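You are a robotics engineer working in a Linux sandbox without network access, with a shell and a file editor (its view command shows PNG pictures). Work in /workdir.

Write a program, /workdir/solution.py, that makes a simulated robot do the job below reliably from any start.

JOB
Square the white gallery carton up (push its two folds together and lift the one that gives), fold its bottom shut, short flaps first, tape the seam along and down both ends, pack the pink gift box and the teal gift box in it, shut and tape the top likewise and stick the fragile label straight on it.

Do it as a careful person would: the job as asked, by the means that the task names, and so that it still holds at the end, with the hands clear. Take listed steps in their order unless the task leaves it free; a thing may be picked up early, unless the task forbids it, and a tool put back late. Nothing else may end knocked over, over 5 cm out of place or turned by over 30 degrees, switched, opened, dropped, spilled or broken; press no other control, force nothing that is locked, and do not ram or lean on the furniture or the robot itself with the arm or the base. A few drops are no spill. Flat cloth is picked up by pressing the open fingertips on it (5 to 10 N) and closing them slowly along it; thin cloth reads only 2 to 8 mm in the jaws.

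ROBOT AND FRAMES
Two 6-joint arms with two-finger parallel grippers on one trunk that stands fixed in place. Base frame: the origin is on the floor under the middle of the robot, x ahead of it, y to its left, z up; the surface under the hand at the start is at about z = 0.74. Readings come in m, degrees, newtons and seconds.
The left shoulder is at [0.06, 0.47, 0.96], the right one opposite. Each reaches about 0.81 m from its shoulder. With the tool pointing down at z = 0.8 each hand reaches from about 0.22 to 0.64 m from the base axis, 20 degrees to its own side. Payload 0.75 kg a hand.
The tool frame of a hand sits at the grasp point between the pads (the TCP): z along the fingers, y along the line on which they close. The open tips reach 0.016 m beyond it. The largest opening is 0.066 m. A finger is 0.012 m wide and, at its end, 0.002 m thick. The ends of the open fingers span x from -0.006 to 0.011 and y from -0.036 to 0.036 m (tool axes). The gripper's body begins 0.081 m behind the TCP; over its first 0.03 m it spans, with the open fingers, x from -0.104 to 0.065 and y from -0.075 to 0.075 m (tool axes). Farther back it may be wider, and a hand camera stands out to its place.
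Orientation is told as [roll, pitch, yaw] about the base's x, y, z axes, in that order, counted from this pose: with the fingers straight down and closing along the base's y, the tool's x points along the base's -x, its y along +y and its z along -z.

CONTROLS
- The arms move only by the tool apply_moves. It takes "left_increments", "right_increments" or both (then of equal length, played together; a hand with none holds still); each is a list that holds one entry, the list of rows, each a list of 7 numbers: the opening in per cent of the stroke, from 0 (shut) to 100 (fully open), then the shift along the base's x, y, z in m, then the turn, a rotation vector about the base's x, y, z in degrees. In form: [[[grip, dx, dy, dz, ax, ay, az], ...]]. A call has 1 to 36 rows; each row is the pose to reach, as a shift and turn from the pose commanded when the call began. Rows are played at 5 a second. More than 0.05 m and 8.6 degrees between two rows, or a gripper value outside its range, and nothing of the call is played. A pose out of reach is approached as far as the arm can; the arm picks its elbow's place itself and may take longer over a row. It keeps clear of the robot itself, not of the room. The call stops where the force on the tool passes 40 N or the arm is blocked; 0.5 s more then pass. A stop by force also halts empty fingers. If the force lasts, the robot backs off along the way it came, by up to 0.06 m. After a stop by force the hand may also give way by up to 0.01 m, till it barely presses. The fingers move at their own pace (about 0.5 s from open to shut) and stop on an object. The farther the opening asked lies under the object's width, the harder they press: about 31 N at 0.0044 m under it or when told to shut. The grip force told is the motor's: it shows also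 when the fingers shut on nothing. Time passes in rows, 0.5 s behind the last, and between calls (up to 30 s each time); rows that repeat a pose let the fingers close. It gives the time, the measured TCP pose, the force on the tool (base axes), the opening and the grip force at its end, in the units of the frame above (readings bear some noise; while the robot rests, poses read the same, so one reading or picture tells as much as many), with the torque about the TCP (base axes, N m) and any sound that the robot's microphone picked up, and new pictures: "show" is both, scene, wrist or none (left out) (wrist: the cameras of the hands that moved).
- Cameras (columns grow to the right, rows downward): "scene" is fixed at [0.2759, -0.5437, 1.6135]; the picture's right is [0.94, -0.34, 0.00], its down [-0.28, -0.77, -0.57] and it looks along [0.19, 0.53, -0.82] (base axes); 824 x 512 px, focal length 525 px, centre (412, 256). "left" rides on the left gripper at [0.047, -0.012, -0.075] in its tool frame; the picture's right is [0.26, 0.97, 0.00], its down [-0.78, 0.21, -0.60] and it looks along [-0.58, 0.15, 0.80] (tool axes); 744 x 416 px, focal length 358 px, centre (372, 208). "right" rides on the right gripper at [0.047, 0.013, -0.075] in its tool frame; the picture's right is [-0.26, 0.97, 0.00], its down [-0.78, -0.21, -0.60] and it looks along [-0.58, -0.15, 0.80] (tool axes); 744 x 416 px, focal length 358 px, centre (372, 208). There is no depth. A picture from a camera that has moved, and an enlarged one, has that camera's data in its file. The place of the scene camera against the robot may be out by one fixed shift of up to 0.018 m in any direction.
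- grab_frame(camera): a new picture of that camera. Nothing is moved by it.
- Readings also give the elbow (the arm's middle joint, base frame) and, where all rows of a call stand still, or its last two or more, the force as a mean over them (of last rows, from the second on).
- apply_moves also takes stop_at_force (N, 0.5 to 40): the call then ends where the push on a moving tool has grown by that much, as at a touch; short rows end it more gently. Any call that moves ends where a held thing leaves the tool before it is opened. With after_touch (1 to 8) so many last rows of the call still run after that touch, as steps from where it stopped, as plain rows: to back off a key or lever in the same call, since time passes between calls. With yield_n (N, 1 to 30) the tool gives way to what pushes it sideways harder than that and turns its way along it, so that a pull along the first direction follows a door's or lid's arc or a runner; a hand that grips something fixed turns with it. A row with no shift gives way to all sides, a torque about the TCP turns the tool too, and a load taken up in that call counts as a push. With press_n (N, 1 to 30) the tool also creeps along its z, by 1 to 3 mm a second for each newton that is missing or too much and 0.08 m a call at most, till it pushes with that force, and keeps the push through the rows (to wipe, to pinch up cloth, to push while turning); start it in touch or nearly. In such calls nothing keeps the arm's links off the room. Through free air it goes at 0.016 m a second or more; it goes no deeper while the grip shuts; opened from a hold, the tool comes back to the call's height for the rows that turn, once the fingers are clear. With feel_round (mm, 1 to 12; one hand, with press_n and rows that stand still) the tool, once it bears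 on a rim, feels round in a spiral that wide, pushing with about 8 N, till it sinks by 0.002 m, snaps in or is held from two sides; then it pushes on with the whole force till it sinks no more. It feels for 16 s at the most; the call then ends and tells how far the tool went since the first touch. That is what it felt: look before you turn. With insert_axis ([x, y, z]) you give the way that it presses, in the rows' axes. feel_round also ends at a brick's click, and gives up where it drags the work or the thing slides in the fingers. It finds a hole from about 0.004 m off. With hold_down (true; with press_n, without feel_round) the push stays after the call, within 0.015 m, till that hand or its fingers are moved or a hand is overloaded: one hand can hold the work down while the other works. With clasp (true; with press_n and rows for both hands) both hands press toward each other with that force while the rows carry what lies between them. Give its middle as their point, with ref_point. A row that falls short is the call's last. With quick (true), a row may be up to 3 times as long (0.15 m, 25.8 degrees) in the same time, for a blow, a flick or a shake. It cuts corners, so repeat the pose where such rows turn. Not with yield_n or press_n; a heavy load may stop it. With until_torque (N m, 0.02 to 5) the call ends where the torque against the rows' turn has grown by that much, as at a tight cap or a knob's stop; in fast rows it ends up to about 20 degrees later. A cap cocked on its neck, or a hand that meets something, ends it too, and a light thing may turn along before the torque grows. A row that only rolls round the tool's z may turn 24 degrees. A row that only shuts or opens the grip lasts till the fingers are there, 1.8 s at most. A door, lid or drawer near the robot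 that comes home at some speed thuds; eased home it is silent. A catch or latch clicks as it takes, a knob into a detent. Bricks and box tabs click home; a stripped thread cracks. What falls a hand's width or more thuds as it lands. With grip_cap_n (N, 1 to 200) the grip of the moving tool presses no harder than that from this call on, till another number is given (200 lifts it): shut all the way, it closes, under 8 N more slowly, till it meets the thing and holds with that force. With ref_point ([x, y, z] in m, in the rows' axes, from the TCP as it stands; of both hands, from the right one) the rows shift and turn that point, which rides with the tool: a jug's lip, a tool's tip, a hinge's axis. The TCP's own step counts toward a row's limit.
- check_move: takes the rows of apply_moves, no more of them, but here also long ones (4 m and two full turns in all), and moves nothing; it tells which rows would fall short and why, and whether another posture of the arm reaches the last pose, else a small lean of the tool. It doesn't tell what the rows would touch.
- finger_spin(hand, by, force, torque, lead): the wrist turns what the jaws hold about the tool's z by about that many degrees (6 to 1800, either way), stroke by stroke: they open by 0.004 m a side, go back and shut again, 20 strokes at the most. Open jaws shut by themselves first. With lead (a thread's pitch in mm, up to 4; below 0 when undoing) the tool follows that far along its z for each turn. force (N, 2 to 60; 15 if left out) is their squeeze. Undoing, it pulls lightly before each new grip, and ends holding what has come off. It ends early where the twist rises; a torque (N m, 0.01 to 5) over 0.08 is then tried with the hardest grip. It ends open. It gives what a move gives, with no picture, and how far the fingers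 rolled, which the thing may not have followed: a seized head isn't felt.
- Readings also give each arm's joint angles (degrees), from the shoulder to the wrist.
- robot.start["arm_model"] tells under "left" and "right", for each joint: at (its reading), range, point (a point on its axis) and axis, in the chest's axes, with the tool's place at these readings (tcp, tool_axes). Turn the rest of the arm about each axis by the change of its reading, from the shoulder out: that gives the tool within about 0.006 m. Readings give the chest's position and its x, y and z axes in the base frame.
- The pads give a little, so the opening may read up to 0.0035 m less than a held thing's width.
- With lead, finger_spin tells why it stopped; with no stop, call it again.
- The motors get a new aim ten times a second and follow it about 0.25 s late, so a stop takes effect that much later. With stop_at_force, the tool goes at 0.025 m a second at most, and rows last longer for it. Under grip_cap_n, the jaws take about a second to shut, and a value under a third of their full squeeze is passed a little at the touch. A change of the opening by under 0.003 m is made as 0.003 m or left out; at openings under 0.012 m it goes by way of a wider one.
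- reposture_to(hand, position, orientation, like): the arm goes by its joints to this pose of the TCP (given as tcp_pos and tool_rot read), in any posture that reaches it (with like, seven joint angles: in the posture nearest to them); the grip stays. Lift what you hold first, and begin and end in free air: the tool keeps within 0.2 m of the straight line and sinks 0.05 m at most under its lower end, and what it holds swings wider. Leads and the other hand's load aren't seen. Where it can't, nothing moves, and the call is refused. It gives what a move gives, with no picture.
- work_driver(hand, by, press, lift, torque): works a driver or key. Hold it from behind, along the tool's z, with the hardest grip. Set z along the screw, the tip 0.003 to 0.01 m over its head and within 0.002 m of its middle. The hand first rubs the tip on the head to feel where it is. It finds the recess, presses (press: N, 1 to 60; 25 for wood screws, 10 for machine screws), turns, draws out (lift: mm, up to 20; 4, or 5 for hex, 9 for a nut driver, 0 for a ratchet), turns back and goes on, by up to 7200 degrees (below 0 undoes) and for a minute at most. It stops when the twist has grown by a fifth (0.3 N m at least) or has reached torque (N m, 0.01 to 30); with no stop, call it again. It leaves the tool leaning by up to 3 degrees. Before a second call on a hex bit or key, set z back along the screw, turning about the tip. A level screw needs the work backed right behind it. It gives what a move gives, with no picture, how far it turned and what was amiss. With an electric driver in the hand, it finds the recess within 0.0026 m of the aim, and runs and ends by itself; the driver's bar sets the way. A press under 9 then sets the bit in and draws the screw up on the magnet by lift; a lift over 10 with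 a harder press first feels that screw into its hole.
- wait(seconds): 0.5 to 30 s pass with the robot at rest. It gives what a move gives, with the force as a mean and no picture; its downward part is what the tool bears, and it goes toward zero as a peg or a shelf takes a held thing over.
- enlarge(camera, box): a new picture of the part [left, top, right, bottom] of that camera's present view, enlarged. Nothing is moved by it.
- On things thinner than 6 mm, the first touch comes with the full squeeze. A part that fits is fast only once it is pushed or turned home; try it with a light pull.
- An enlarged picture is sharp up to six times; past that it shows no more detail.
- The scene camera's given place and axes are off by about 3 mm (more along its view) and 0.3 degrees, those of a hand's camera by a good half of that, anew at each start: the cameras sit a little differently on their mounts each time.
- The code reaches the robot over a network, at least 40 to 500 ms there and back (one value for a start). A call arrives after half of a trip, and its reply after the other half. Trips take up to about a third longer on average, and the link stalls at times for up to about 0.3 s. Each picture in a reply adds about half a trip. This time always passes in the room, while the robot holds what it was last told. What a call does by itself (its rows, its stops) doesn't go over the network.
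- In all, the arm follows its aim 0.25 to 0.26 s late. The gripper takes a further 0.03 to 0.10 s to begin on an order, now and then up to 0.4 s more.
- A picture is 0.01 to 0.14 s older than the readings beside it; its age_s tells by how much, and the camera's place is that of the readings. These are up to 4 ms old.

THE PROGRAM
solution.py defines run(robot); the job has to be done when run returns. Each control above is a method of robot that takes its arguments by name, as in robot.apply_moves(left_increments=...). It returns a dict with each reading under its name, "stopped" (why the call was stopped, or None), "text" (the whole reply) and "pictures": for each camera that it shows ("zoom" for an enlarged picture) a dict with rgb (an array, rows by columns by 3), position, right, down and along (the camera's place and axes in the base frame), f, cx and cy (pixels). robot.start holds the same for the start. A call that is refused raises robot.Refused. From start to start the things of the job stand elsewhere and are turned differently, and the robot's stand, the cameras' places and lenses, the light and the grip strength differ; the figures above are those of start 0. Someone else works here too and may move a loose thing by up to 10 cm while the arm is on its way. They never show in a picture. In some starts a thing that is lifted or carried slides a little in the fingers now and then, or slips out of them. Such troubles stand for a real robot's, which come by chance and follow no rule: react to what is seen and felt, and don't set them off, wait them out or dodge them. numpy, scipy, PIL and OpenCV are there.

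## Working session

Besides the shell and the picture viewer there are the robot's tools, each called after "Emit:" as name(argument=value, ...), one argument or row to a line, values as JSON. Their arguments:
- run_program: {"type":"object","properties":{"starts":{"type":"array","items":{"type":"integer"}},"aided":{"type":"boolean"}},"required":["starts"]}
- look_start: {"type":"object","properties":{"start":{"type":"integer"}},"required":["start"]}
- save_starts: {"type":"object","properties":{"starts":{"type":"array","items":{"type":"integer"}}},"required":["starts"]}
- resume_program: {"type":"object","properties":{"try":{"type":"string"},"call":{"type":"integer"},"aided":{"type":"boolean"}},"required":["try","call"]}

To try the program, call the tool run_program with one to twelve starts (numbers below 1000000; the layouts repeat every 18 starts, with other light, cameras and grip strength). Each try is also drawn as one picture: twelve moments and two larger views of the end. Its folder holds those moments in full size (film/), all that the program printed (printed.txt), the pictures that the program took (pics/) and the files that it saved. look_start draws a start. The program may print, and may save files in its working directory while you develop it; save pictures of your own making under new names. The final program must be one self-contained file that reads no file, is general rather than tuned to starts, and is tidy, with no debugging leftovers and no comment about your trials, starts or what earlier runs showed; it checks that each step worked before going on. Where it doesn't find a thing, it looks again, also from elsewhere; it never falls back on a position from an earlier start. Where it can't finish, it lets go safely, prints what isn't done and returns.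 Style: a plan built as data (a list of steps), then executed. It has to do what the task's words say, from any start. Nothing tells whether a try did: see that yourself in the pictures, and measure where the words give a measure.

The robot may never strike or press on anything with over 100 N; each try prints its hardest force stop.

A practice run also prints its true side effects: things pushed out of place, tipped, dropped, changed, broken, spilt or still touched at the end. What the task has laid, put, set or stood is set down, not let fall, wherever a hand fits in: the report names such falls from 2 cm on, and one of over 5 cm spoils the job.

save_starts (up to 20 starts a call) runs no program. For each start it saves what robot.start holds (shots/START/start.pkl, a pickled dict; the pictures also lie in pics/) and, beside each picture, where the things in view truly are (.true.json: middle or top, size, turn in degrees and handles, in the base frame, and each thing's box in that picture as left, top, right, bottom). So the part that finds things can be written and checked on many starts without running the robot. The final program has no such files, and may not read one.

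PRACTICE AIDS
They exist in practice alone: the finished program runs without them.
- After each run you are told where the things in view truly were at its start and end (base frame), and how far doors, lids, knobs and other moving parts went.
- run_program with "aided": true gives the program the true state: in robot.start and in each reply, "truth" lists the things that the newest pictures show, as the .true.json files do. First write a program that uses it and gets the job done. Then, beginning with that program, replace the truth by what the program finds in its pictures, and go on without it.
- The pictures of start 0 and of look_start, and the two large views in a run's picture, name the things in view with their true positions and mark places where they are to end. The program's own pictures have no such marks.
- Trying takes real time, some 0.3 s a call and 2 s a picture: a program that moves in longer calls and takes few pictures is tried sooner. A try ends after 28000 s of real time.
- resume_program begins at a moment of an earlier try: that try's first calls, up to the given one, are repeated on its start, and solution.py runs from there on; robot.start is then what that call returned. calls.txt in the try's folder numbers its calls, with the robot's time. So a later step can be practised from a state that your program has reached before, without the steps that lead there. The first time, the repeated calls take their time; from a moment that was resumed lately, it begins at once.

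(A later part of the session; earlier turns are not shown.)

```bash
cd /workdir; cat src/e_space.py src/f_mover.py src/g_things.py; cat dev/devrig.py dev/mk dev/see dev/lib.py
```

```text
# -------------------------------------------------------------- free space


class Boxes:
    """Oriented boxes: middles, axes and half sizes, with any leading dimensions."""

    def __init__(self, middle, axes, half):
        self.middle, self.axes, self.half = middle, axes, np.broadcast_to(half, middle.shape)

    @staticmethod
    def spanning(*spans):
        """Boxes along the axes, each given as (x0, x1, y0, y1, z0, z1)."""
        s = np.array(spans, float).reshape(-1, 3, 2)
        return Boxes(s.mean(2), np.tile(np.eye(3), (len(s), 1, 1)), np.abs(s[..., 1] - s[..., 0]) / 2)

    @staticmethod
    def join(parts):
        return Boxes(np.concatenate([b.middle for b in parts], -2), np.concatenate([b.axes for b in parts], -3),
                     np.concatenate([b.half for b in parts], -2))

    def carried(self, p, R):
        """The boxes, moved by one pose or by many."""
        return Boxes(p[..., None, :] + self.middle @ np.swapaxes(R, -1, -2), R[..., None, :, :] @ self.axes, self.half)

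    def at(self, frame):
        return self.carried(frame.p, frame.R)

    def gaps(self, other, most=0.05):
        """For each of many poses of these boxes, their least separation from the others, capped."""
        shape = self.middle.shape[:1] + other.middle.shape[-2:]
        middle, half = np.broadcast_to(other.middle, shape), np.broadcast_to(other.half, shape)
        axes = np.broadcast_to(other.axes, shape + (3,))
        offset = np.einsum('nakj,nkji->naki', self.middle[:, :, None] - middle[:, None], axes)
        rough = np.linalg.norm(np.maximum(np.abs(offset) - half[:, None], 0), axis=-1)
        n, a, k = np.nonzero(rough - np.linalg.norm(self.half, axis=-1)[..., None] < most)
        t, ha, hb = offset[n, a, k], self.half[n, a], half[n, k]
        edges = np.swapaxes(self.axes[n, a], -1, -2) @ axes[n, k]
        crossed = np.cross(edges[:, :, None], np.eye(3)).reshape(-1, 9, 3)
        length = np.linalg.norm(crossed, axis=-1, keepdims=True)
        normals = np.concatenate([edges, np.broadcast_to(np.eye(3), edges.shape),
                                  np.where(length > 1e-3, crossed / np.maximum(length, 1e-3), X)], 1)
        apart = (np.abs(normals @ t[..., None]) - np.abs(normals) @ hb[..., None]
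                 - np.abs(normals @ np.swapaxes(edges, -1, -2)) @ ha[..., None]).max((1, 2))
        gaps = np.full(shape[0], float(most))
        np.minimum.at(gaps, n, apart)
        return gaps


HAND_BODY = Boxes.spanning((-0.030, 0.032, -0.076, 0.076, -0.104, -0.079),    # rail
                           (-0.114, 0.014, -0.025, 0.025, -0.143, -0.101),    # motor and depth camera
                           (0.030, 0.068, -0.033, 0.033, -0.098, -0.076),     # small camera
                           (-0.035, 0.035, -0.035, 0.035, -0.235, -0.140))    # wrist
FINGER_SLICES = ((-0.004, 0.014, 0.008, 0.000, 0.017), (-0.009, 0.019, 0.015, -0.020, 0.000),
                 (-0.015, 0.026, 0.025, -0.045, -0.020), (-0.027, 0.032, 0.028, -0.079, -0.045))
TABLE_TOP = 0.74
TABLE = Boxes.spanning((0.17, 1.3, -1, 1, 0.6, TABLE_TOP))
TRUNK = Boxes.spanning((-0.3, 0.17, -0.62, 0.62, 0.5, 0.833))


def hand_boxes(opening, skip=0):
    """The hand in tool axes, without the first skip slices of its fingers."""
    fingers = [(x0, x1, side * opening / 2, side * (opening / 2 + thick), z0, z1)
               for x0, x1, thick, z0, z1 in FINGER_SLICES[skip:] for side in (1, -1)]
    return Boxes.join([HAND_BODY, Boxes.spanning(*fingers)]) if fingers else HAND_BODY


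def link_boxes(a, b, radius):
    along = unit(b - a)
    across = unit(np.cross(Z + 0.01 * X, along))
    half = np.linalg.norm(b - a, axis=-1, keepdims=True) / 2 * X + radius * vec(0.7, 1, 1)
    axes = np.stack([along, across, np.cross(along, across)], -1)
    return Boxes(((a + b) / 2)[..., None, :], axes[..., None, :, :], half[..., None, :])


def arm_boxes(arm, q, tool):
    """The arm at these joint readings, with the boxes that ride on its tool."""
    elbow, wrist, p, R = arm.chain(q + arm.errors[:6])
    shift = arm.errors[6:9] / 1000
    return Boxes.join([tool.carried(p + shift, R), link_boxes(elbow + shift, wrist + shift, 0.038),
                       link_boxes(arm.shoulder + 0 * elbow, elbow, 0.04)])


def find_route(start, goal, gaps, margin=0.015):
    """Corners of a way in joint space along which gaps(q) stays over the margin,
    or over as much of it as the two ends have themselves."""
    ends = gaps(np.array([start, goal]))
    if ends[1] < -0.002:
        raise Trouble('there is no room for the hand')
    weight = vec(1, 1, 0.7, 0.4, 0.5, 0.3)

    def free(a, b):
        q = a + (b - a) * np.linspace(0, 1, 2 + int(np.abs((b - a) * weight).max() / 1.0))[:, None]
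        need = np.minimum(*(gap - 0.001 + 0.0008 * np.abs((q - end) * weight).max(1)
                            for gap, end in zip(ends, (start, goal))))
        return (gaps(q) >= np.minimum(need, margin)).all()

    if free(start, goal):
        return [goal]
    random = np.random.default_rng(0)
    trees = [[start], [-1]], [[goal], [-1]]
    low = np.maximum(np.minimum(start, goal) - vec(35, 45, 35, 50, 45, 60), JOINT_LOW)
    high = np.minimum(np.maximum(start, goal) + vec(35, 15, 35, 50, 45, 60), JOINT_HIGH)
    for i in range(4000):
        (nodes, parents), (others, _) = trees[i % 2], trees[1 - i % 2]
        sample = random.uniform(low, high)
        near = int(np.argmin(np.linalg.norm((np.array(nodes) - sample) * weight, axis=1)))
        reach = random.choice([4, 10, 25]) / np.linalg.norm((sample - nodes[near]) * weight)
        new = nodes[near] + (sample - nodes[near]) * min(1, reach)
        if not free(nodes[near], new):
            continue
        nodes.append(new)
        parents.append(near)
        meet = int(np.argmin(np.linalg.norm((np.array(others) - new) * weight, axis=1)))
        if free(new, others[meet]):
            break
    else:
        raise Trouble('no free way was found for the arm')
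    halves = []
    for (nodes, parents), k in zip(trees, (len(nodes) - 1, meet)[::1 - 2 * (i % 2)]):
        halves.append([])
        while k >= 0:
            halves[-1].append(nodes[k])
            k = parents[k]
    way = halves[0][::-1] + halves[1]
    for _ in range(60):
        if len(way) < 3:
            break
        a, b = np.sort(random.uniform(0, len(way) - 1, 2))
        qa, qb = (way[int(s)] + (way[int(s) + 1] - way[int(s)]) * (s % 1) for s in (a, b))
        if int(a) < int(b) and free(qa, qb):
            way = way[:int(a) + 1] + [qa, qb] + way[int(b) + 1:]
    corners, k = [], 0
    while k < len(way) - 1:
        k = next(j for j in range(len(way) - 1, k, -1) if j == k + 1 or free(way[k], way[j]))
        corners.append(way[k])
    return corners


class Mover(Rig):
    """Finds postures and ways for the hands among the things on the table."""

    def __init__(self, robot):
        super().__init__(robot)
        self.things = {}                          # name: anything with a boxes() method
        self.loads = {h: None for h in HANDS}     # boxes that ride on a tool, in its axes

    def tool(self, h, opening=None, skip=0):
        hand = hand_boxes(self.opening[h] if opening is None else opening, skip)
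        return hand if self.loads[h] is None else Boxes.join([hand, self.loads[h]])

    def surroundings(self, h, ignore=()):
        parts = [TRUNK] + [thing.boxes() for name, thing in self.things.items() if name not in ignore]
        if 'table' not in ignore:
            parts.append(TABLE)
        if other(h) not in ignore:
            parts.append(arm_boxes(self.arms[other(h)], self.goal[other(h)], self.tool(other(h))))
        return Boxes.join(parts)

    def rate(self, h, frames, tool, around):
        """The better wrist posture for a path, as (score, joints, boxes); a score under 0 rules it out."""
        best = -np.inf, None, None
        for q in self.arms[h].solve(frames):
            if not leeway(q).min() > 1:
                continue
            ease = min(leeway(q).min() / 12, (np.abs(q[:, 4]).min() - 8) / 15, (q[:, 2].min() - 22) / 22)
            if ease < 0:
                continue
            boxes = arm_boxes(self.arms[h], q, tool)
            score = min(1, ease, boxes.gaps(around, 0.02).min() / 0.015)
            score *= 1 - np.abs(q[0] - self.goal[h]).sum() / 4000
            if score > best[0]:
                best = score, q, boxes
        return best

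    def choose(self, h, path, options, opening=None, ignore=(), skip=2, keep=None):
        """Rates path(*option) for all options; gives the best as (option, joints), or the ranking's head."""
        tool, around = self.tool(h, opening, skip), self.surroundings(h, ignore)
        rated = [(self.rate(h, path(*option), tool, around), i, option) for i, option in enumerate(options)]
        rated = [(score * (1 - 0.15 * i / len(rated)), option, q, boxes)
                 for (score, q, boxes), i, option in rated if score > 0]
        if not rated:
            raise Trouble(f'the {h} hand has no posture for {path.__name__.replace("_", " ")}')
        rated.sort(key=lambda r: -r[0])
        return rated[:keep] if keep else rated[0][1:3]

    def travel(self, h, q, opening=None, ignore=()):
        """Goes to these joint readings round whatever is in the way."""
        tool = self.tool(h, max(self.opening[h], opening or 0))
        around = self.surroundings(h, ignore)
        route = find_route(self.goal[h], q, lambda rows: arm_boxes(self.arms[h], rows, tool).gaps(around, 0.02))
        stopped = self.sweep(h, route, opening)
        if stopped:
            raise Trouble(f'the {h} arm was stopped on its way: {stopped}')

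    def reach(self, h, frame, opening=None, ignore=()):
        def its_next_place():
            return [frame]
        self.travel(h, self.choose(h, its_next_place, [()], opening, ignore)[1][0], opening, ignore)


# ------------------------------------------------------------------ things

LENGTH, WIDTH, HEIGHT = 0.2, 0.14, 0.1       # the carton, between its creases
FLAP, CARD, INSET = 0.07, 0.0035, 0.003
SHORT, LONG, SIDES = (0, 180), (90, 270), (0, 90, 180, 270)
CREASE = {0: 0.047, 90: 0.051, 180: 0.047, 270: 0.051}    # from the middle of each wall
GIFT = vec(0.125, 0.056, 0.034)
GIFT_SHAPE = Boxes.spanning((-GIFT[0] / 2, GIFT[0] / 2, -GIFT[1] / 2, GIFT[1] / 2, 0, GIFT[2]))
FEEDER_TOP = 0.075
FEEDER_SHAPE = Boxes.spanning((-0.06, 0.06, -0.059, 0.059, 0, FEEDER_TOP),
                              (-0.038, 0.038, -0.085, -0.059, FEEDER_TOP - 0.004, FEEDER_TOP))
BOARD_SHAPE = Boxes.spanning((0, 0.2, -0.23, 0.23, 0, 0.09), (0.03, 0.2, -0.23, 0.23, 0.09, 0.18),
                             (0.06, 0.2, -0.23, 0.23, 0.18, 0.27))
# The tape gun, lying on its side: x toward the nose, z along the rollers.
GUN_ROLL, GUN_ROLLER, ROLLER_RADIUS = vec(0.038, 0.0085, 0), vec(0.143, -0.0515, 0), 0.012
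GUN_HANDLE_Y = -0.017
GUN_SHAPE = Boxes.spanning((-0.154, -0.024, -0.028, -0.006, -0.02, 0.02), (-0.016, 0.092, -0.03, 0.047, -0.029, 0.029),
                           (0, 0.076, -0.046, 0.063, -0.029, 0.029), (0.09, 0.134, -0.055, 0, -0.029, 0.026),
                           (0.131, 0.155, -0.0635, -0.0395, -0.029, 0.026))


class Thing:
    """A rigid thing: its frame and its shape in that frame."""

    def __init__(self, frame, shape):
        self.frame, self.shape = frame, shape

    def boxes(self):
        return self.shape.at(self.frame)


class Carton:
    """The carton. Its frame lies in its middle, x along the seams, z toward the flaps in work.
    A wall is named by the heading of its outer face, a flap by its wall and its end (1 upper, -1 lower).
    Skew is how far the short walls are turned from square; flap angles count inward from straight."""

    def __init__(self, frame, skew=0.0, flaps=None):
        self.frame, self.skew = frame, skew
        self.flaps = dict(flaps or {(side, end): 0.0 for side in SIDES for end in (1, -1)})

    def wall(self, side):
        """A wall's frame: x out of its face, z toward the upper flaps."""
        if side in SHORT:
            R, middle = rz(side + self.skew), rz(side) @ X * LENGTH / 2
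        else:
            R, middle = rz(side), rz(side + self.skew) @ X * WIDTH / 2
        return self.frame @ Frame(middle + R @ X * CARD / 2, R)

    def flap(self, side, end=1, angle=None):
        """A flap's frame: x out of its face, z from its crease to its edge."""
        angle = self.flaps[side, end] if angle is None else angle
        return self.wall(side) @ Frame(Z * end * CREASE[side], rx(90 - 90 * end) @ ry(-angle))

    def boxes(self):
        parts = []
        for side in SIDES:
            half = (WIDTH if side in SHORT else LENGTH) / 2
            parts.append(Boxes.spanning((-CARD / 2, CARD / 2, -half, half, -CREASE[side], CREASE[side])).at(self.wall(side)))
            flap = Boxes.spanning((-CARD / 2, CARD / 2, INSET - half, half - INSET, 0, FLAP))
            parts += [flap.at(self.flap(side, end)) for end in (1, -1)]
        return Boxes.join(parts)


import os, glob, pickle, builtins
def print(*a):
    with open('log.txt','a') as f: f.write(' '.join(str(x) for x in a)+'\n')
np.set_printoptions(suppress=True,linewidth=200)
class _P(pickle.Pickler):
    def reducer_override(s,o):
        if isinstance(o,type) and o.__name__ in globals() and globals()[o.__name__] is o and o.__module__ not in('builtins',) and not o.__module__.startswith(('numpy','scipy')): return eval,(f'__import__("builtins")._G["{o.__name__}"]',)
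        return NotImplemented
builtins._G=globals()
Arm.joints=lambda s,fr:max(s.solve(fr),key=lambda q:(leeway(q).min()>0)+0.5*(q[0,4]>0))
class Dev(Mover):
    def __init__(s,robot):
        s.arms={h:Arm(h) for h in HANDS}
        super().__init__(robot); s.n=0; s.truth={}; s.mem={}
        s.scene0={k:v for k,v in robot.start.get('pictures',{}).get('scene',{}).items() if k!='rgb'}
        s.resumed=os.path.exists('/workdir/dev/resume.txt')
        if s.resumed:
            t,n=open('/workdir/dev/resume.txt').read().split()
            s.__dict__.update(pickle.load(open(glob.glob(f'/workdir/runs/{t}*')[0]+f'/st/{n}.pkl','rb'))); s.n=int(n); s.resumed=True
        s.note(robot.start)
    def note(s,r):
        for t in r.get('truth') or []: s.truth[t['name'].replace('white gallery ','')]=t
    def save(s):
        os.makedirs('st',exist_ok=True); d={k:v for k,v in s.__dict__.items() if k!='robot'}; d['reading']={k:v for k,v in s.reading.items() if k!='pictures'}
        with open(f'st/{s.n}.pkl','wb') as f: _P(f).dump(d)
    def call(s,name,**k):
        s.save(); r=super().call(name,**k); s.n+=1; s.note(r)
        extra=[l for l in r.get('text','').split('\n') if l and not l.startswith(('time','left_','right_','chest','left joints','right joints','stopped in','stops so far'))]
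        if extra and name not in('grab_frame','enlarge'): print('TEXT',s.n,extra)
        if r.get('stopped'): print('STOP',s.n,r['stopped'][:110])
        return r
    def pic(s,c): return s.call('grab_frame',camera=c)['pictures'][c]
    def zoom(s,c,box): return s.call('enlarge',camera=c,box=[int(b) for b in box])['pictures']['zoom']
    def peek(s,P,r=0.22):
        p=s.scene0; d=np.subtract(P,p['position']); z=d@p['along']; u,v=p['cx']+p['f']*(d@p['right'])/z,p['cy']+p['f']*(d@p['down'])/z; w=r*p['f']/z
        return s.zoom('scene',[max(0,u-w),max(0,v-w*0.7),min(824,u+w),min(512,v+w*0.7)])
    def st(s,*hs):
        for h in hs or HANDS:
            print(f"[{s.n}] t={s.reading['time']:.0f} {h[0]} p{s.pose(h).p.round(4)} e{((s.pose(h).p-s.aim(h).p)*1000).round().astype(int)} a{angle_between(s.pose(h).R,s.aim(h).R):.1f} F{s.force(h)} w{s.width(h)} g{s.reading[h+'_gripper_force']}")
    def th(s): return s.truth['carton left wall']['now']
    def cs(s,tag=''):
        t=s.truth; c=t.get('carton',{})
        f=lambda e:' '.join(f"{w[0].upper()}{t[k]['now']:.0f}" for w in ('left','right','front','back') for k in [f'carton {w} {e} flap'] if k in t)
        print(f'[{s.n}]{tag}',c.get('centre'),c.get('yaw'),c.get('tilt'),'th',s.th() if 'carton left wall' in t else '?','bot',f('bottom'),'top',f('top'))
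    def known(s,start):
        for h in HANDS: s.arms[h].errors=np.array(CAL[start][h],float)
    def go(s,h,F,opening=None): return s.sweep(h,s.arms[h].joints([F]),opening)
CAL={6:{'left':[0.9,0.1,-0.3,-3.4,-0.8,0.5,-5.8,-4.4,-0.1,-0.3,0.4,0.8,0.5,0.3,0],'right':[-0.9,0,-0.2,2.5,-0.2,0.5,-0.9,-0.6,0,-0.2,-0.8,-0.1,0.1,0.3,0]},
     7:{'left':[0.2,0.3,-0.7,-2.1,3.0,2.6,5.4,-2.9,-4.6,-2.7,0.2,-3.5,0.1,0,0],'right':[0.6,0.1,0.2,-1.5,1.3,-1.4,6.4,0.1,0.7,-1,0.2,0.7,0,0.2,0]},
     2:{'left':[0.1,0.2,-0.2,-0.5,0,-4.9,-1.2,0.2,0.4,-2.1,-0.8,2.6,0.2,0,0],'right':[0.1,0.4,0.2,-1.1,0.9,6.8,5.4,2.4,3.8,2.2,-0.2,-0.1,0,0,0]}}
def run(robot):
    g=Dev(robot)
    try: experiment(g)
    except Trouble as e:
        import traceback; print('TROUBLE',e,[f.lineno-EXP0 for f in traceback.extract_tb(e.__traceback__) if f.name=='experiment'])
    g.save(); print('end call',g.n)
def K_of(g):
    "carton frame from the truth: origin mid front wall inner face, x bottom->top, y toward left wall, z inward"
    t=g.truth; b,p=t['carton front bottom flap'],t['carton front top flap']
    x=unit(np.subtract(p['pivot'],b['pivot'])); y=unit(np.array(b['axis'],float)); x=unit(x-y*(x@y)); R=np.column_stack([x,y,np.cross(x,y)])
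    return Frame(np.array(t['carton']['centre'])+R[:,2]*0.00175,R)

def load_truth(g):
    t=g.truth; F=lambda k:Frame([*t[k]['centre'][:2],TABLE_TOP],rz(t[k]['yaw']))
    for k,n in (('pink gift box','pink'),('teal gift box','teal')):
        if k in t: g.things[n]=Thing(F(k),GIFT_SHAPE)
    if 'label feeder' in t: g.things['feeder']=Thing(F('label feeder'),FEEDER_SHAPE)
    if 'red tape gun' in t and t['red tape gun']['tilt']<2 and t['red tape gun']['centre'][2]<0.772: g.things['gun']=Thing(F('red tape gun')+Z*0.029,GUN_SHAPE)
    if 'board' not in g.things: c=t['carton']['centre']; g.things['board']=Thing(Frame(vec(c[0]+0.26,c[1]-0.08,TABLE_TOP)),BOARD_SHAPE)
class Tube:
    """The carton before it is stood up. Its frame lies in the middle of the lowest wall:
    x from the bottom flaps to the top flaps, y toward the left fold, z into the tube."""

    def __init__(self, frame, angle=2.0):
        self.frame, self.angle = frame, angle

    def shape(self):
        ends = (-HEIGHT / 2 - FLAP, HEIGHT / 2 + FLAP)
        rise = rx(-self.angle)
        parts = [Boxes.spanning((*ends, -LENGTH / 2, LENGTH / 2, -CARD, 0)),
                 Boxes.spanning((*ends, -LENGTH / 2, LENGTH / 2, 0, CARD)).at(Frame(rise @ Y * -WIDTH)),
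                 Boxes.spanning((*ends, -WIDTH, 0, 0, CARD)).at(Frame(Y * LENGTH / 2, rise)),
                 Boxes.spanning((*ends, -WIDTH, 0, -CARD, 0)).at(Frame(-Y * LENGTH / 2, rise))]
        return Boxes.join(parts)

    def boxes(self):
        return self.shape().at(self.frame)



def true_carton(g,up='bottom',near=None):
    "Carton from the truth, z toward the flaps named up; x heading nearest to near"
    if type(g.robot).__name__=='R' and isinstance(g.things.get('carton'),Carton): return g.things['carton']
    t=g.truth; K=K_of(g); th=g.th(); mid=K(rx(-th)@Y*-WIDTH/2)
    z=K.R[:,0]*(-1 if up=='bottom' else 1); x=K.R[:,1]
    if near is not None and x@rz(near)@X<0: x=-x
    R=np.column_stack([x,np.cross(z,x),z]); C=Carton(Frame(mid,R))
    e=(K.R@rx(-th)@-Y)@R; C.skew=wrap(heading(e)-90,180)
    C.names={}
    for w in ('left','right','front','back'):
        d={'left':K.R[:,1],'right':-K.R[:,1],'front':-K.R[:,2],'back':K.R[:,2]}[w]@R; side=int(round(heading(d)/90)*90)%360; C.names[side]=w
        for e in ('bottom','top'): C.flaps[side,1 if e==up else -1]=t[f'carton {w} {e} flap']['now']
    g.things['carton']=C
    return C
def cc(g,tag='',up='bottom',near=135):
    C=true_carton(g,up,near); F=C.frame
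    print(f'[{g.n}]{tag}',F.p.round(4),f'psi {heading(F.R[:,0]):.1f} tilt {np.degrees(np.arccos(F.R[2,2])):.1f} skew {C.skew:.1f} up',[round(C.flaps[s,1]) for s in SIDES],'low',[round(C.flaps[s,-1]) for s in SIDES])
    return C
def gun_truth(g,G):
    t=g.truth['red tape gun']; return f"gun off {((np.array(t['centre'])-G.p)@G.R*1000).round()} handle {(G.local(t['handles'][0])*1000).round()}" if 'handles' in t else t
def look(g,h,P,dirs,d=0.16,opening=STROKE):
    "aim the hand camera at P from one of the directions (heading, elevation)"
    def looking(yaw,pitch,roll): R=aimed(yaw,pitch,roll); return [placed(P,R,vec(0.0,0,d-0.075))]
    o,q=g.choose(h,looking,dirs,opening,skip=0); print('look',o); g.travel(h,q[0],opening); return g.pic(h)
#!/bin/bash
# mk file [try call]
cd /workdir; cat src/[a-y]_*.py dev/devrig.py > solution.py; echo "EXP0=$(( $(wc -l < solution.py) + 1 ))" >> solution.py; cat $1 >> solution.py
if [ -n "$2" ]; then echo "$2 $3" > dev/resume.txt; else rm -f dev/resume.txt; fi
python3 dev/dry.py ${DRY:-6} $V
#!/bin/bash
# see [n last pics] [cols] [scale]
cd /workdir; d=$(dev/last); cat $d/log.txt; python3 dev/mont.py pics/m.png ${2:-2} ${3:-0.7} $(ls $d/pics/*.png | tail -${1:-4})
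"loads the sources for offline use"
import glob,pickle,builtins,json,sys,os
for _f in sorted(glob.glob('/workdir/src/[a-y]_*.py')): exec(compile(open(_f).read(),_f,'exec'))
_print=print
exec(open('/workdir/dev/devrig.py').read()); print=_print
def state(run,n): return pickle.load(open(glob.glob(f'/workdir/runs/{run}*')[0]+f'/st/{n}.pkl','rb'))
def rig(run,n):
    g=Dev.__new__(Dev); g.__dict__.update(state(run,n)); return g
from PIL import Image
def loadpic(path):
    p=json.load(open(path[:-4]+'.json')); p['rgb']=np.array(Image.open(path).convert('RGB')); return p
def views(run):
    "(call number, camera, View) of all grab_frame pictures of a run"
    d=glob.glob(f'/workdir/runs/{run}*')[0]; out=[]
    files=[f for f in sorted(glob.glob(d+'/pics/*.png')) if not os.path.basename(f).startswith('000')]
    calls=[int(l.split()[0]) for l in open(d+'/calls.txt') if 'grab_frame' in l or 'enlarge' in l]
    for f,n in zip(files,calls[-len(files):]):
        cam=f.split('_')[-1][:-4]; g=rig(run,n); g.__dict__.setdefault('scene_errors',np.zeros(6))
        out.append((n,cam,g.view('scene' if cam=='zoom' else cam,loadpic(f))))
    return out
def plan_view(v,F,xr,yr,res=0.0005,grid=0.02):
    xs=np.arange(xr[0],xr[1],res); ys=np.arange(yr[1],yr[0],-res); P=F(np.stack([*np.meshgrid(xs,ys),np.zeros((len(ys),len(xs)))],-1))
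    im=v.sample(v.rgb,P).copy()
    if grid:
        for x in np.arange(np.ceil(xr[0]/grid),xr[1]/grid)*grid:
            u=int(round((x-xr[0])/res)); im[::3,min(u,len(xs)-1)]=(0,255,255); cv2.putText(im,f'{x*1000:.0f}',(u+1,10),0,0.35,(0,0,255))
        for y in np.arange(np.ceil(yr[0]/grid),yr[1]/grid)*grid:
            u=int(round((yr[1]-y)/res)); im[min(u,len(ys)-1),::3]=(0,255,255); cv2.putText(im,f'{y*1000:.0f}',(1,u-2),0,0.35,(0,0,255))
    return im
def show(ims,cols=1,name='m'):
    h=max(i.shape[0] for i in ims); w=max(i.shape[1] for i in ims); rows=-(-len(ims)//cols); M=np.zeros((rows*h,cols*w,3),np.uint8)
    for k,i in enumerate(ims): M[k//cols*h:k//cols*h+i.shape[0],k%cols*w:k%cols*w+i.shape[1]]=i if i.ndim==3 else i[...,None]
    Image.fromarray(M).save(f'/workdir/pics/{name}.png')
```

```bash
cd /workdir; for f in e14 e18 e27 e29 e30 e31 e32 e33; do echo "#### $f"; cat dev/$f.py; done; cat dev/dry.py
```

```text
#### e14
def experiment(g):
    g.known(6)
    lead=vec(0.0005,0,0.017); trail=vec(0.01,0,0.017)
    c=np.array(g.truth['carton']['centre']); c[2]=0.74
    def L(x,z,p=28): return placed(c+vec(-0.117+x,-0.01,z),aimed(0,p,0),lead)
    TR=rx(45)@DOWN; low=fingertip(-1)
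    def R(th,r,x=-0.1,out=0.0):
        return placed(c+vec(x,-0.1-r*cosd(th)-out*sind(th),0.0035+r*sind(th)-out*cosd(th)),TR,low)
    def R0(y,z): return placed(c+vec(-0.1,-0.237+y,z),TR,low)
    g.repose('right',g.arms['right'].joints([R0(-0.01,0.13)])[0])
    g.repose('left',g.arms['left'].joints([L(-0.01,0.14)])[0])
    g.move(left=(L(-0.008,0.02),0.004),right=R0(-0.008,0.012))
    g.move(left=L(-0.007,0.007),right=R0(-0.006,0.002),step=0.005); g.settle('left','right')
    g.move(left=[L(0.002,0.007),L(0.001,-0.003)],step=0.003)
    g.move(right=R0(0.006,0.001),step=0.003)
    g.move(right=[R(10,0.13,out=0.003),R(20,0.13,out=0.003)]+[R(t,0.127,out=0.004) for t in range(30,71,10)],step=0.01); g.cs('up')
    g.move(right=[R(t,0.127,out=0.004) for t in range(60,14,-5)],step=0.01); g.cs('rest')
    K=Frame(g.truth['carton']['centre'],rz(g.truth['carton']['yaw']+90))+Z*0.0018
    def L2(x,z): return placed(K(x,-0.03,z),K.R@aimed(0,45,0),trail)
    def R2(th,out=0.0035,r=0.125):
        p=np.interp(th,[20,60,90,150],[75,80,70,25])
        return placed(K(0,-0.1-r*cosd(th)-out*sind(th),r*sind(th)-out*cosd(th)),K.R@aimed(90,p,0),lead)
    g.move(right=[g.aim('right')-Y*0.04,g.aim('right')-Y*0.04+Z*0.08])
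    g.move(left=[g.aim('left')+vec(-0.01,0,0.015),(L2(-0.135,0.012),0.066),L2(-0.105,0.008),L2(-0.105,-0.008)],step=0.01); g.st('left'); g.cs()
    th0=g.th()
    g.move(right=[R2(th0,0.01)+vec(0,-0.03,0.05),R2(th0,0.01)-Y*0.03,R2(th0,0.01)]); g.peek(c+Z*0.05)
    for top in (90,110,130,145):
        g.move(right=[R2(t) for t in np.arange(th0,top,6)]+[R2(top)],step=0.015,hold=3); g.cs('held'); g.st('right')
        if top==130: g.peek(c+Z*0.05)
        g.move(right=[R2(t) for t in np.arange(top,top*0.45,-4)],step=0.01,hold=3); g.cs('free'); th0=top*0.45
    g.call('wait',seconds=20); g.cs('later')
#### e18
def experiment(g):
    load_truth(g); g.things['board']=Thing(Frame(vec(0.73,-0.1,TABLE_TOP)),BOARD_SHAPE)
    K=K_of(g); g.things['carton']=tube=Tube(K,g.th())
    g.move(left=[g.aim('left')+vec(-0.02,0,0.015),g.aim('left')+vec(-0.06,0,0.03)],right=[g.aim('right')+vec(0,-0.03,0.03),g.aim('right')+vec(0,-0.08,0.1)])
    g.reach('left',Frame(vec(0.33,0.25,1.0),DOWN)); g.cs()
    K=K_of(g); th=g.th(); g.things['carton']=tube=Tube(K,th)
    mid=rx(-th)@Y*-WIDTH
    def grip(yaw,s): return Frame(mid+vec(-0.055,0,CARD/2),rz(yaw)@tool_axes(X,Z*s))
    def goal(w): return Frame(vec(0.47,-0.03,TABLE_TOP+0.121),rz(w)@ry(90))@Frame(-mid/2)
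    def path(yaw,s,w):
        H=grip(yaw,s); a,b=K@H,goal(w)@H
        return [a-a.R[:,2]*0.1,a,a+Z*0.05]+[(a+Z*0.1).toward(b+Z*0.06,t) for t in np.linspace(0,1,8)]+[b]
    (yaw,s,w),q=g.choose('right',path,[(yaw,s,w) for yaw in (0,15,-15) for s in (1,-1) for w in (90,-90)],opening=0.03,ignore=('carton',)); print(yaw,s,w,q.round())
    P=path(yaw,s,w)
    g.travel('right',q[0],0.04); g.settle('right'); g.move(right=P[1],step=0.015); g.settle('right'); g.st('right'); g.cs()
    g.move(right=0.0,hold=3); g.st('right'); g.cs(); g.peek(K.p+Z*0.08)
    g.move(right=P[2:4],step=0.015); g.st('right'); g.cs()
    g.move(right=P[4:-1],step=0.015,turn=4); g.st('right'); g.cs(); g.peek(K.p+Z*0.15)
    g.move(right=P[-1]+Z*0.002,step=0.008); g.st('right'); g.cs()
    g.move(right=0.03,hold=2); g.move(right=P[-1]+Z*0.12); g.cs(); g.peek(K.p+Z*0.15); print(K_of(g).p,K_of(g).R,goal(w).p)
#### e27
def experiment(g):
    C=cc(g)
    def pinch(side,s,lean,a): return C.flap(side,1,a)@Frame(vec(0,0,0.06),rx(lean)@tool_axes(-Z,X*s))
    def prebend(side,s,lean): return [pinch(side,s,lean,0)+Z*0.05]+[pinch(side,s,lean,a) for a in range(0,51,10)]
    (side,s,lean),q=g.choose('right',prebend,[(side,s,lean) for lean in (0,15,-15) for side in (180,0) for s in (1,-1)],0.03,ignore=('carton',)); print(side,s,lean,q[[0,-1]].round().tolist())
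    P=prebend(side,s,lean)
    g.travel('right',q[0],0.03); g.settle('right'); g.move(right=P[1],step=0.015); g.settle('right'); g.move(right=0.0,hold=3,options=dict(grip_cap_n=20)); cc(g,'pinched'); g.st('right')
    g.move(right=P[2:],step=0.008,turn=4,hold=2); cc(g,'bent'); g.st('right'); g.peek(C.frame.p+Z*0.1)
    g.move(right=[pinch(side,s,lean,a) for a in (40,28)],step=0.008,turn=4); g.move(right=0.03,hold=2); T=g.aim('right'); g.move(right=T-T.R[:,2]*0.06); C=cc(g,'free')
    who={'right':180,'left':0}
    def at(h,a,s,out=0):
        f=lambda *v:np.interp(a,[0,30,60,90,110,135,160],v); side=who[h]
        R=C.wall(side).R@aimed(180,f(32,25,15,8,4,0,0),s*90); op=f(50,55,62,62,55,38,20)/1000
        inner=np.sign(R[:,1]@-C.wall(side).R[:,0])
        return placed(C.flap(side,1,a)(CARD/2+out+0.002*max(0,cosd(a)),0,f(56,56,54,50,47,42,38)/1000)+R@X*-0.01,R,fingertip(inner,op)),op
    S={}
    for h in ('right','left'):
        a0=C.flaps[who[h],1]
        def folding(s): return [at(h,a0,s,0.02)[0]+Z*0.04]+[at(h,a,s)[0] for a in np.linspace(a0,160,10)]
        (S[h],),q=g.choose(h,folding,[(1,),(-1,)],0.06,ignore=('carton',other(h))); print(S,q[[0,-1]].round().tolist()); g.travel(h,q[0],0.05)
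    A={h:C.flaps[who[h],1] for h in who}
    g.move(**{h:at(h,A[h],S[h],0.008) for h in who},step=0.01); g.settle('left','right'); cc(g); g.st()
    for top in (35,55,75,95,115,135,150,160):
        n=max(2,int((top-min(A.values()))/5))
        if g.move(**{h:[at(h,a,S[h]) for a in np.linspace(A[h],top,n+1)[1:]] for h in who},step=0.006,hold=1): break
        D=cc(g,f'held {top}'); A={h:top for h in who}
        print('    ',*[(h,((g.aim(h)(TIP)-g.pose(h)(TIP))@C.wall(who[h]).R*1000).round(),g.width(h),g.reading[h+'_gripper_force']) for h in who])
        if abs(D.skew)>20: break
        if top in(95,160): g.peek(C.frame.p+Z*0.1)
    g.move(**{h:[at(h,a,S[h]) for a in np.arange(top,top*0.4,-8)] for h in who},step=0.008,hold=2); cc(g,'free'); g.call('wait',seconds=10); cc(g,'later')
#### e29
def shift(g,goal,h='right'):
    C=g.things['carton']
    def pinch(side,s,lean,u): return C.frame.inverse()@C.flap(side)@Frame(vec(0,u,0.045),rx(lean)@tool_axes(-Z,X*s))
    def carrying(*o):
        H=pinch(*o); a,b=C.frame@H,goal@H
        return [a+Z*0.06,a]+[(a+Z*0.012).toward(b+Z*0.012,t) for t in np.linspace(0,1,5)]+[b+Z*0.002,b+Z*0.06]
    o,q=g.choose(h,carrying,[(side,s,lean,0) for lean in (0,20,-20,40,-40) for side in LONG for s in (1,-1)],0.03,ignore=('carton',)); print(o)
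    P=carrying(*o); g.travel(h,q[0],0.03); g.settle(h); g.move(**{h:P[1]},step=0.015); g.move(**{h:0.0},hold=3,options=dict(grip_cap_n=20))
    g.move(**{h:P[2:-2]},step=0.015,turn=4); g.move(**{h:P[-2]},step=0.005); g.move(**{h:0.03},hold=2); g.move(**{h:P[-1]}); C.frame=goal
def experiment(g):
    g.reach('left',Frame(vec(0.33,0.25,1.0),DOWN)); C=cc(g)
    shift(g,Frame(vec(0.45,-0.08,0.861),rz(160))); C=cc(g,'moved')
    who={'right':90,'left':270}
    def at(h,a,s,yaw,out=0):
        f=lambda *v:np.interp(a,[0,45,90],v); side=who[h]
        R=C.wall(side).R@aimed(180+yaw,f(50,45,40),s)
        return placed(C.flap(side,1,a)(CARD/2+out+0.001,0,f(56,52,48)/1000),R,TIP)
    O={}
    for h in ('right','left'):
        def folding(*o): return [at(h,0,*o,0.02)+Z*0.02]+[at(h,a,*o) for a in range(0,91,15)]
        O[h],q=g.choose(h,folding,[(s,yaw) for yaw in (0,20,-20,35,-35) for s in (0,90,-90,180)],0.0,ignore=('carton',other(h))); print(O,q[[0,-1]].round().tolist()); g.travel(h,q[0],0.0)
    g.move(**{h:at(h,0,*O[h],0.006) for h in who},step=0.01); g.settle('left','right'); cc(g); a0=0
    for top in (20,40,60,80,92):
        if g.move(**{h:[at(h,a,*O[h]) for a in np.r_[np.arange(a0,top,5),top]] for h in who},step=0.006,hold=1): break
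        cc(g,f'held {top}'); a0=top
        if top>30 and g.things['carton'].flaps[90,1]<top-30: break
        print('    ',*[(h,((g.aim(h)(TIP)-g.pose(h)(TIP))@C.wall(who[h]).R*1000).round()) for h in who])
        if top in(92,): g.peek(C.frame.p+Z*0.1)
#### e30
def experiment(g):
    C=cc(g,near=160); F=C.frame; top=0.051+CARD/2+0.002
    print(g.effort('left').round(1),g.force('left'),g.effort('right').round(1),g.force('right'))
    T=g.aim('left'); g.move(left=[T+Z*0.03+F.R@Y*-0.01,T+Z*0.09+F.R@Y*-0.04])
    def hold(s,p,z=0): return placed(F(0.066,0,top+z),F.R@aimed(180,p,s),TIP)
    def holding(s,p): return [hold(s,p,z) for z in (0.06,0.03,0)]
    o,q=g.choose('left',holding,[(s,p) for p in (35,25,45) for s in (0,180)],STROKE,ignore=('carton',)); print(o,q[-1].round())
    g.things['carton'].flaps[270,1]=45; g.travel('left',q[0],STROKE); g.settle('left'); cc(g,near=160)
    g.move(left=[hold(*o,0.04),g.pressing('left',hold(*o),-Z*12)],step=0.006,hold=2); cc(g,'both',near=160); g.st('left'); print(g.effort('left').round(1))
    T=g.aim('right'); g.move(right=[T+Z*0.03+F.R@Y*0.01,T+Z*0.08+F.R@Y*0.08]); C=cc(g,'left alone',near=160); g.peek(F.p+Z*0.05)
    G=g.things['gun'].frame
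    g.held=held=Frame(vec(-0.055,GUN_HANDLE_Y,0.0),aimed(0,35,180))
    T=G@held; back=T-T.R[:,2]*0.07
    g.reach('right',back,STROKE); g.move(right=T,step=0.015); g.settle('right'); g.pic('right')
    g.move(right=0.0,hold=3,options=dict(grip_cap_n=200)); g.st('right')
    g.gun0=g.things.pop('gun'); g.loads['right']=GUN_SHAPE.at(held.inverse())
    g.move(right=T+Z*0.1,step=0.015); g.st('right'); print(gun_truth(g,g.pose('right')@held.inverse()))
    F=C.frame
    def gun(x,z,lean): return F@placed(vec(x,0,z),ry(lean)@np.column_stack([-Z,-X,Y]),GUN_ROLLER)@held
    x0=-LENGTH/2-CARD-ROLLER_RADIUS; z1=0.0545+ROLLER_RADIUS
    def taping(): return [gun(x0-0.02,0,-10),gun(x0,0,-10),gun(x0,0.05,0),gun(-0.09,z1,15),gun(0.1,z1,30),gun(-x0,0.05,55),gun(-x0,0,60),gun(-x0,0,30)]
    _,q=g.choose('right',taping,[()],ignore=('carton','left')); print(q.round().astype(int).tolist())
    g.travel('right',q[0]); g.settle('right'); g.st('right'); g.pic('right'); print(gun_truth(g,g.pose('right')@held.inverse())); g.peek(F(-0.1,0,0.05),0.16)
#### e31
def experiment(g):
    C=cc(g,near=160); F=C.frame
    held=g.held=Frame(vec(0.002,0,-0.014),ry(19)).inverse()@g.held; g.loads['right']=GUN_SHAPE.at(held.inverse()); rp=held.local(GUN_ROLLER)
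    def gun(x,z,lean): return F@placed(vec(x,0,z),ry(lean)@np.column_stack([-Z,-X,Y]),GUN_ROLLER)@held
    def pr(x,z,lean,fx,fz): return g.pressing('right',gun(x,z,lean),F.R@vec(fx,0,fz),rp)
    def show(tag):
        D=true_carton(g,near=160)
        print(g.n,tag,'carton',(F.local(D.frame.p)*1000).round(),'roller',(F.local(g.pose('right')(rp))*1000).round(),'aim',(F.local(g.aim('right')(rp))*1000).round(),'F',(g.force('right')@F.R).round(),gun_truth(g,g.pose('right')@held.inverse()))
    x0=-LENGTH/2-CARD-ROLLER_RADIUS; z1=0.0545+ROLLER_RADIUS; L=5
    g.move(right=gun(x0-0.012,-0.005,L),step=0.01); g.settle('right'); show('ready')
    for dx in (0,4,8,12,17,22):
        g.move(right=gun(x0+dx/1000,-0.005,L),step=0.003,hold=2); show(f'dx {dx}')
    for z in (0.015,0.03,0.045): g.move(right=gun(x0+0.022,z,L),step=0.005); show('up')
    g.peek(F(-0.1,0,0.03),0.12)
#### e32
def experiment(g):
    C=cc(g,near=160); F=Frame(C.frame.p,rz(heading(C.frame.R[:,0]))); held=g.held; rp=held.local(GUN_ROLLER)
    def gun(x,z,lean): return F@placed(vec(x,0,z),ry(lean)@np.column_stack([-Z,-X,Y]),GUN_ROLLER)@held
    def pr(x,z,lean,fx,fz): return g.pressing('right',gun(x,z,lean),F.R@vec(fx,0,fz),rp)
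    def show(tag):
        D=true_carton(g,near=160)
        print(g.n,tag,'carton',(F.local(D.frame.p)*1000).round(),'roller',(F.local(g.pose('right')(rp))*1000).round(),'aim',(F.local(g.aim('right')(rp))*1000).round(),'F',(g.force('right')@F.R).round(),gun_truth(g,g.pose('right')@held.inverse()))
    x=LENGTH/2+CARD+ROLLER_RADIUS; z=0.05
    for L,f in ((75,1),(75,3),(52,8),(63,8),(75,5),(75,8)):
        g.move(right=pr(x,z,L,-1,0),step=0.008); z-=0.013
        g.move(right=[pr(x,z+0.013,L,-f,0),pr(x,z,L,-f,0)],step=0.003); show(f'L{L} f{f}')
    g.move(right=[gun(x+0.03,z,75),gun(x+0.03,0.15,36)],step=0.01); T=g.pose('left'); g.move(left=[T+Z*0.01,T+Z*0.06],step=0.01)
    g.reach('right',g.aim('right')+vec(0.1,-0.25,0)); show('away')
    look(g,'left',F(0.1,0,0.0),[(y,p,r) for y in (-20,-40,-60) for p in (40,50) for r in (0,180)],d=0.2)
#### e33
def look(g,h,P,dirs,d=0.16,opening=STROKE):
    "aim the hand camera at P from one of the directions (heading, elevation)"
    axes=np.column_stack([(0.26,0.97,0),(-0.78,0.21,-0.6),(-0.58,0.15,0.8)])*(vec(1,1,1)[:,None] if h=='left' else 1)
    if h=='right': axes=np.column_stack([(-0.26,0.97,0),(-0.78,-0.21,-0.6),(-0.58,-0.15,0.8)])
    def looking(yaw,pitch,roll): R=aimed(yaw,pitch,roll); return [placed(P,R,vec(0.0,0,d-0.075))]
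    o,q=g.choose(h,looking,dirs,opening,skip=0); print('look',o); g.travel(h,q[0],opening); return g.pic(h)
def experiment(g):
    C=cc(g,near=160); F=C.frame
    T=g.pose('left'); g.move(left=[T+Z*0.01,T+Z*0.06],step=0.01)
    T=g.gun0.frame@Frame(vec(-0.055,GUN_HANDLE_Y,0.0),aimed(0,35,180))
    g.move(right=g.aim('right')+F.R@vec(0.01,0,0.08)); g.reach('right',T+Z*0.1); g.move(right=T+Z*0.001,step=0.008,hold=2); g.st('right')
    g.move(right=STROKE,hold=2); g.move(right=T-T.R[:,2]*0.07); g.loads['right']=None; g.things['gun']=g.gun0; g.pic('scene'); g.peek(T.p,0.2); print(g.truth['red tape gun'],g.gun0.frame.p,heading(g.gun0.frame.R[:,0]))
    look(g,'left',F(0.1,0,0.02),[(y,p,r) for y in (-20,-40,-60) for p in (60,50) for r in (0,180)])
    look(g,'right',F(-0.1,0,0.02),[(y,p,r) for y in (110,100,90,80) for p in (60,50,70) for r in (0,180)])
    L=Frame(g.truth['fragile label']['centre'],rz(g.truth['fragile label']['yaw']+90))
    look(g,'left',L(-0.04,0,0),[(y,p,r) for y in (0,-20) for p in (60,50) for r in (0,180)]); g.peek(L.p,0.1)
"dry run of solution.py on an ideal kinematic robot"
import sys,os,pickle,json,glob,runpy,numpy as np,tempfile,traceback
start=int(sys.argv[1]) if len(sys.argv)>1 else 7
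os.chdir(tempfile.mkdtemp())
S={'__name__':'sol'}; exec(compile(open('/workdir/solution.py').read(),'/workdir/solution.py','exec'),S)
K={}; exec(open('/workdir/dev/kin.py').read()+open('/workdir/dev/rig.py').read(),K)
st=pickle.load(open(f'/workdir/shots/{start}/start.pkl','rb')); T={}
for x in sorted(glob.glob(f'/workdir/shots/{start}/pics/*.true.json')):
    d=json.load(open(x))
    for t in (d if isinstance(d,list) else d.get('things',d)): T[t['name']]=t
c=T['white gallery carton']['centre']; T['red tape gun']={'name':'red tape gun','centre':[c[0]+0.033,c[1]-0.433,0.769],'yaw':10.0,'tilt':0,'handles':[[c[0]-0.056,c[1]-0.467,0.769]]}
st['truth']=list(T.values()); pics=st['pictures']
if os.path.exists('/workdir/dev/resume.txt'):
    t,n=open('/workdir/dev/resume.txt').read().split()
    k=pickle.load(open(glob.glob(f'/workdir/runs/{t}*')[0]+f'/st/{n}.pkl','rb')); st={**k['reading'],'pictures':pics,'truth':[]}
Rot=K['Rot']
class R:
    Refused=MemoryError
    def __init__(s):
        s.start=st; s.r={**st,'stopped':None,'text':''}
        s.c={h:(np.array(st[h+'_tcp_pos']),K['rpy2R'](st[h+'_tool_rot'])) for h in ('left','right')}
        if 'k' in globals(): s.c={h:(k['command'][h].p,k['command'][h].R) for h in s.c}
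    def put(s,h,p,T,like=None):
        q=K['near_ik'](h,p,T,np.array(s.r[h+'_joint angles'] if like is None else like)); s.c[h]=(p,T)
        s.r[h+'_tcp_pos']=list(p); s.r[h+'_tool_rot']=list(K['R2rpy'](T)); s.r[h+'_joint angles']=list(q)
    def reposture_to(s,hand,position,orientation,like=None): s.put(hand,np.array(position),K['rpy2R'](orientation),like); return dict(s.r)
    def apply_moves(s,**k):
        for h in ('left','right'):
            if h+'_increments' in k:
                p,T=s.c[h]; last=np.zeros(7)
                for w in map(np.array,k[h+'_increments'][0]):
                    assert k.get('quick') or np.linalg.norm((w-last)[1:4])<=0.05 and (Rot.from_rotvec(w[4:],degrees=True)*Rot.from_rotvec(last[4:],degrees=True).inv()).magnitude()<=np.radians(8.6),'row too long'
                    last=w; s.put(h,p+w[1:4],Rot.from_rotvec(w[4:],degrees=True).as_matrix()@T); s.r[h+'_gripper_width']=w[0]*0.00066
        return dict(s.r)
    def grab_frame(s,camera): return {**s.r,'pictures':pics}
    def enlarge(s,camera,box): return {**s.r,'pictures':{'zoom':pics[camera]}}
    def wait(s,seconds): return dict(s.r)
try: S['run'](R()); print('dry ok')
except Exception as e:
    tb=traceback.extract_tb(e.__traceback__); print('DRY FAIL',repr(e)); [print('  ',f.lineno,f.line[:150]) for f in tb[1:3]]
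L=open('log.txt').read() if os.path.exists('log.txt') else ''
print(L if len(sys.argv)>2 else ''.join(l+'\n' for l in L.split('\n') if l.startswith(('TROUBLE','DRY'))),end='')
```

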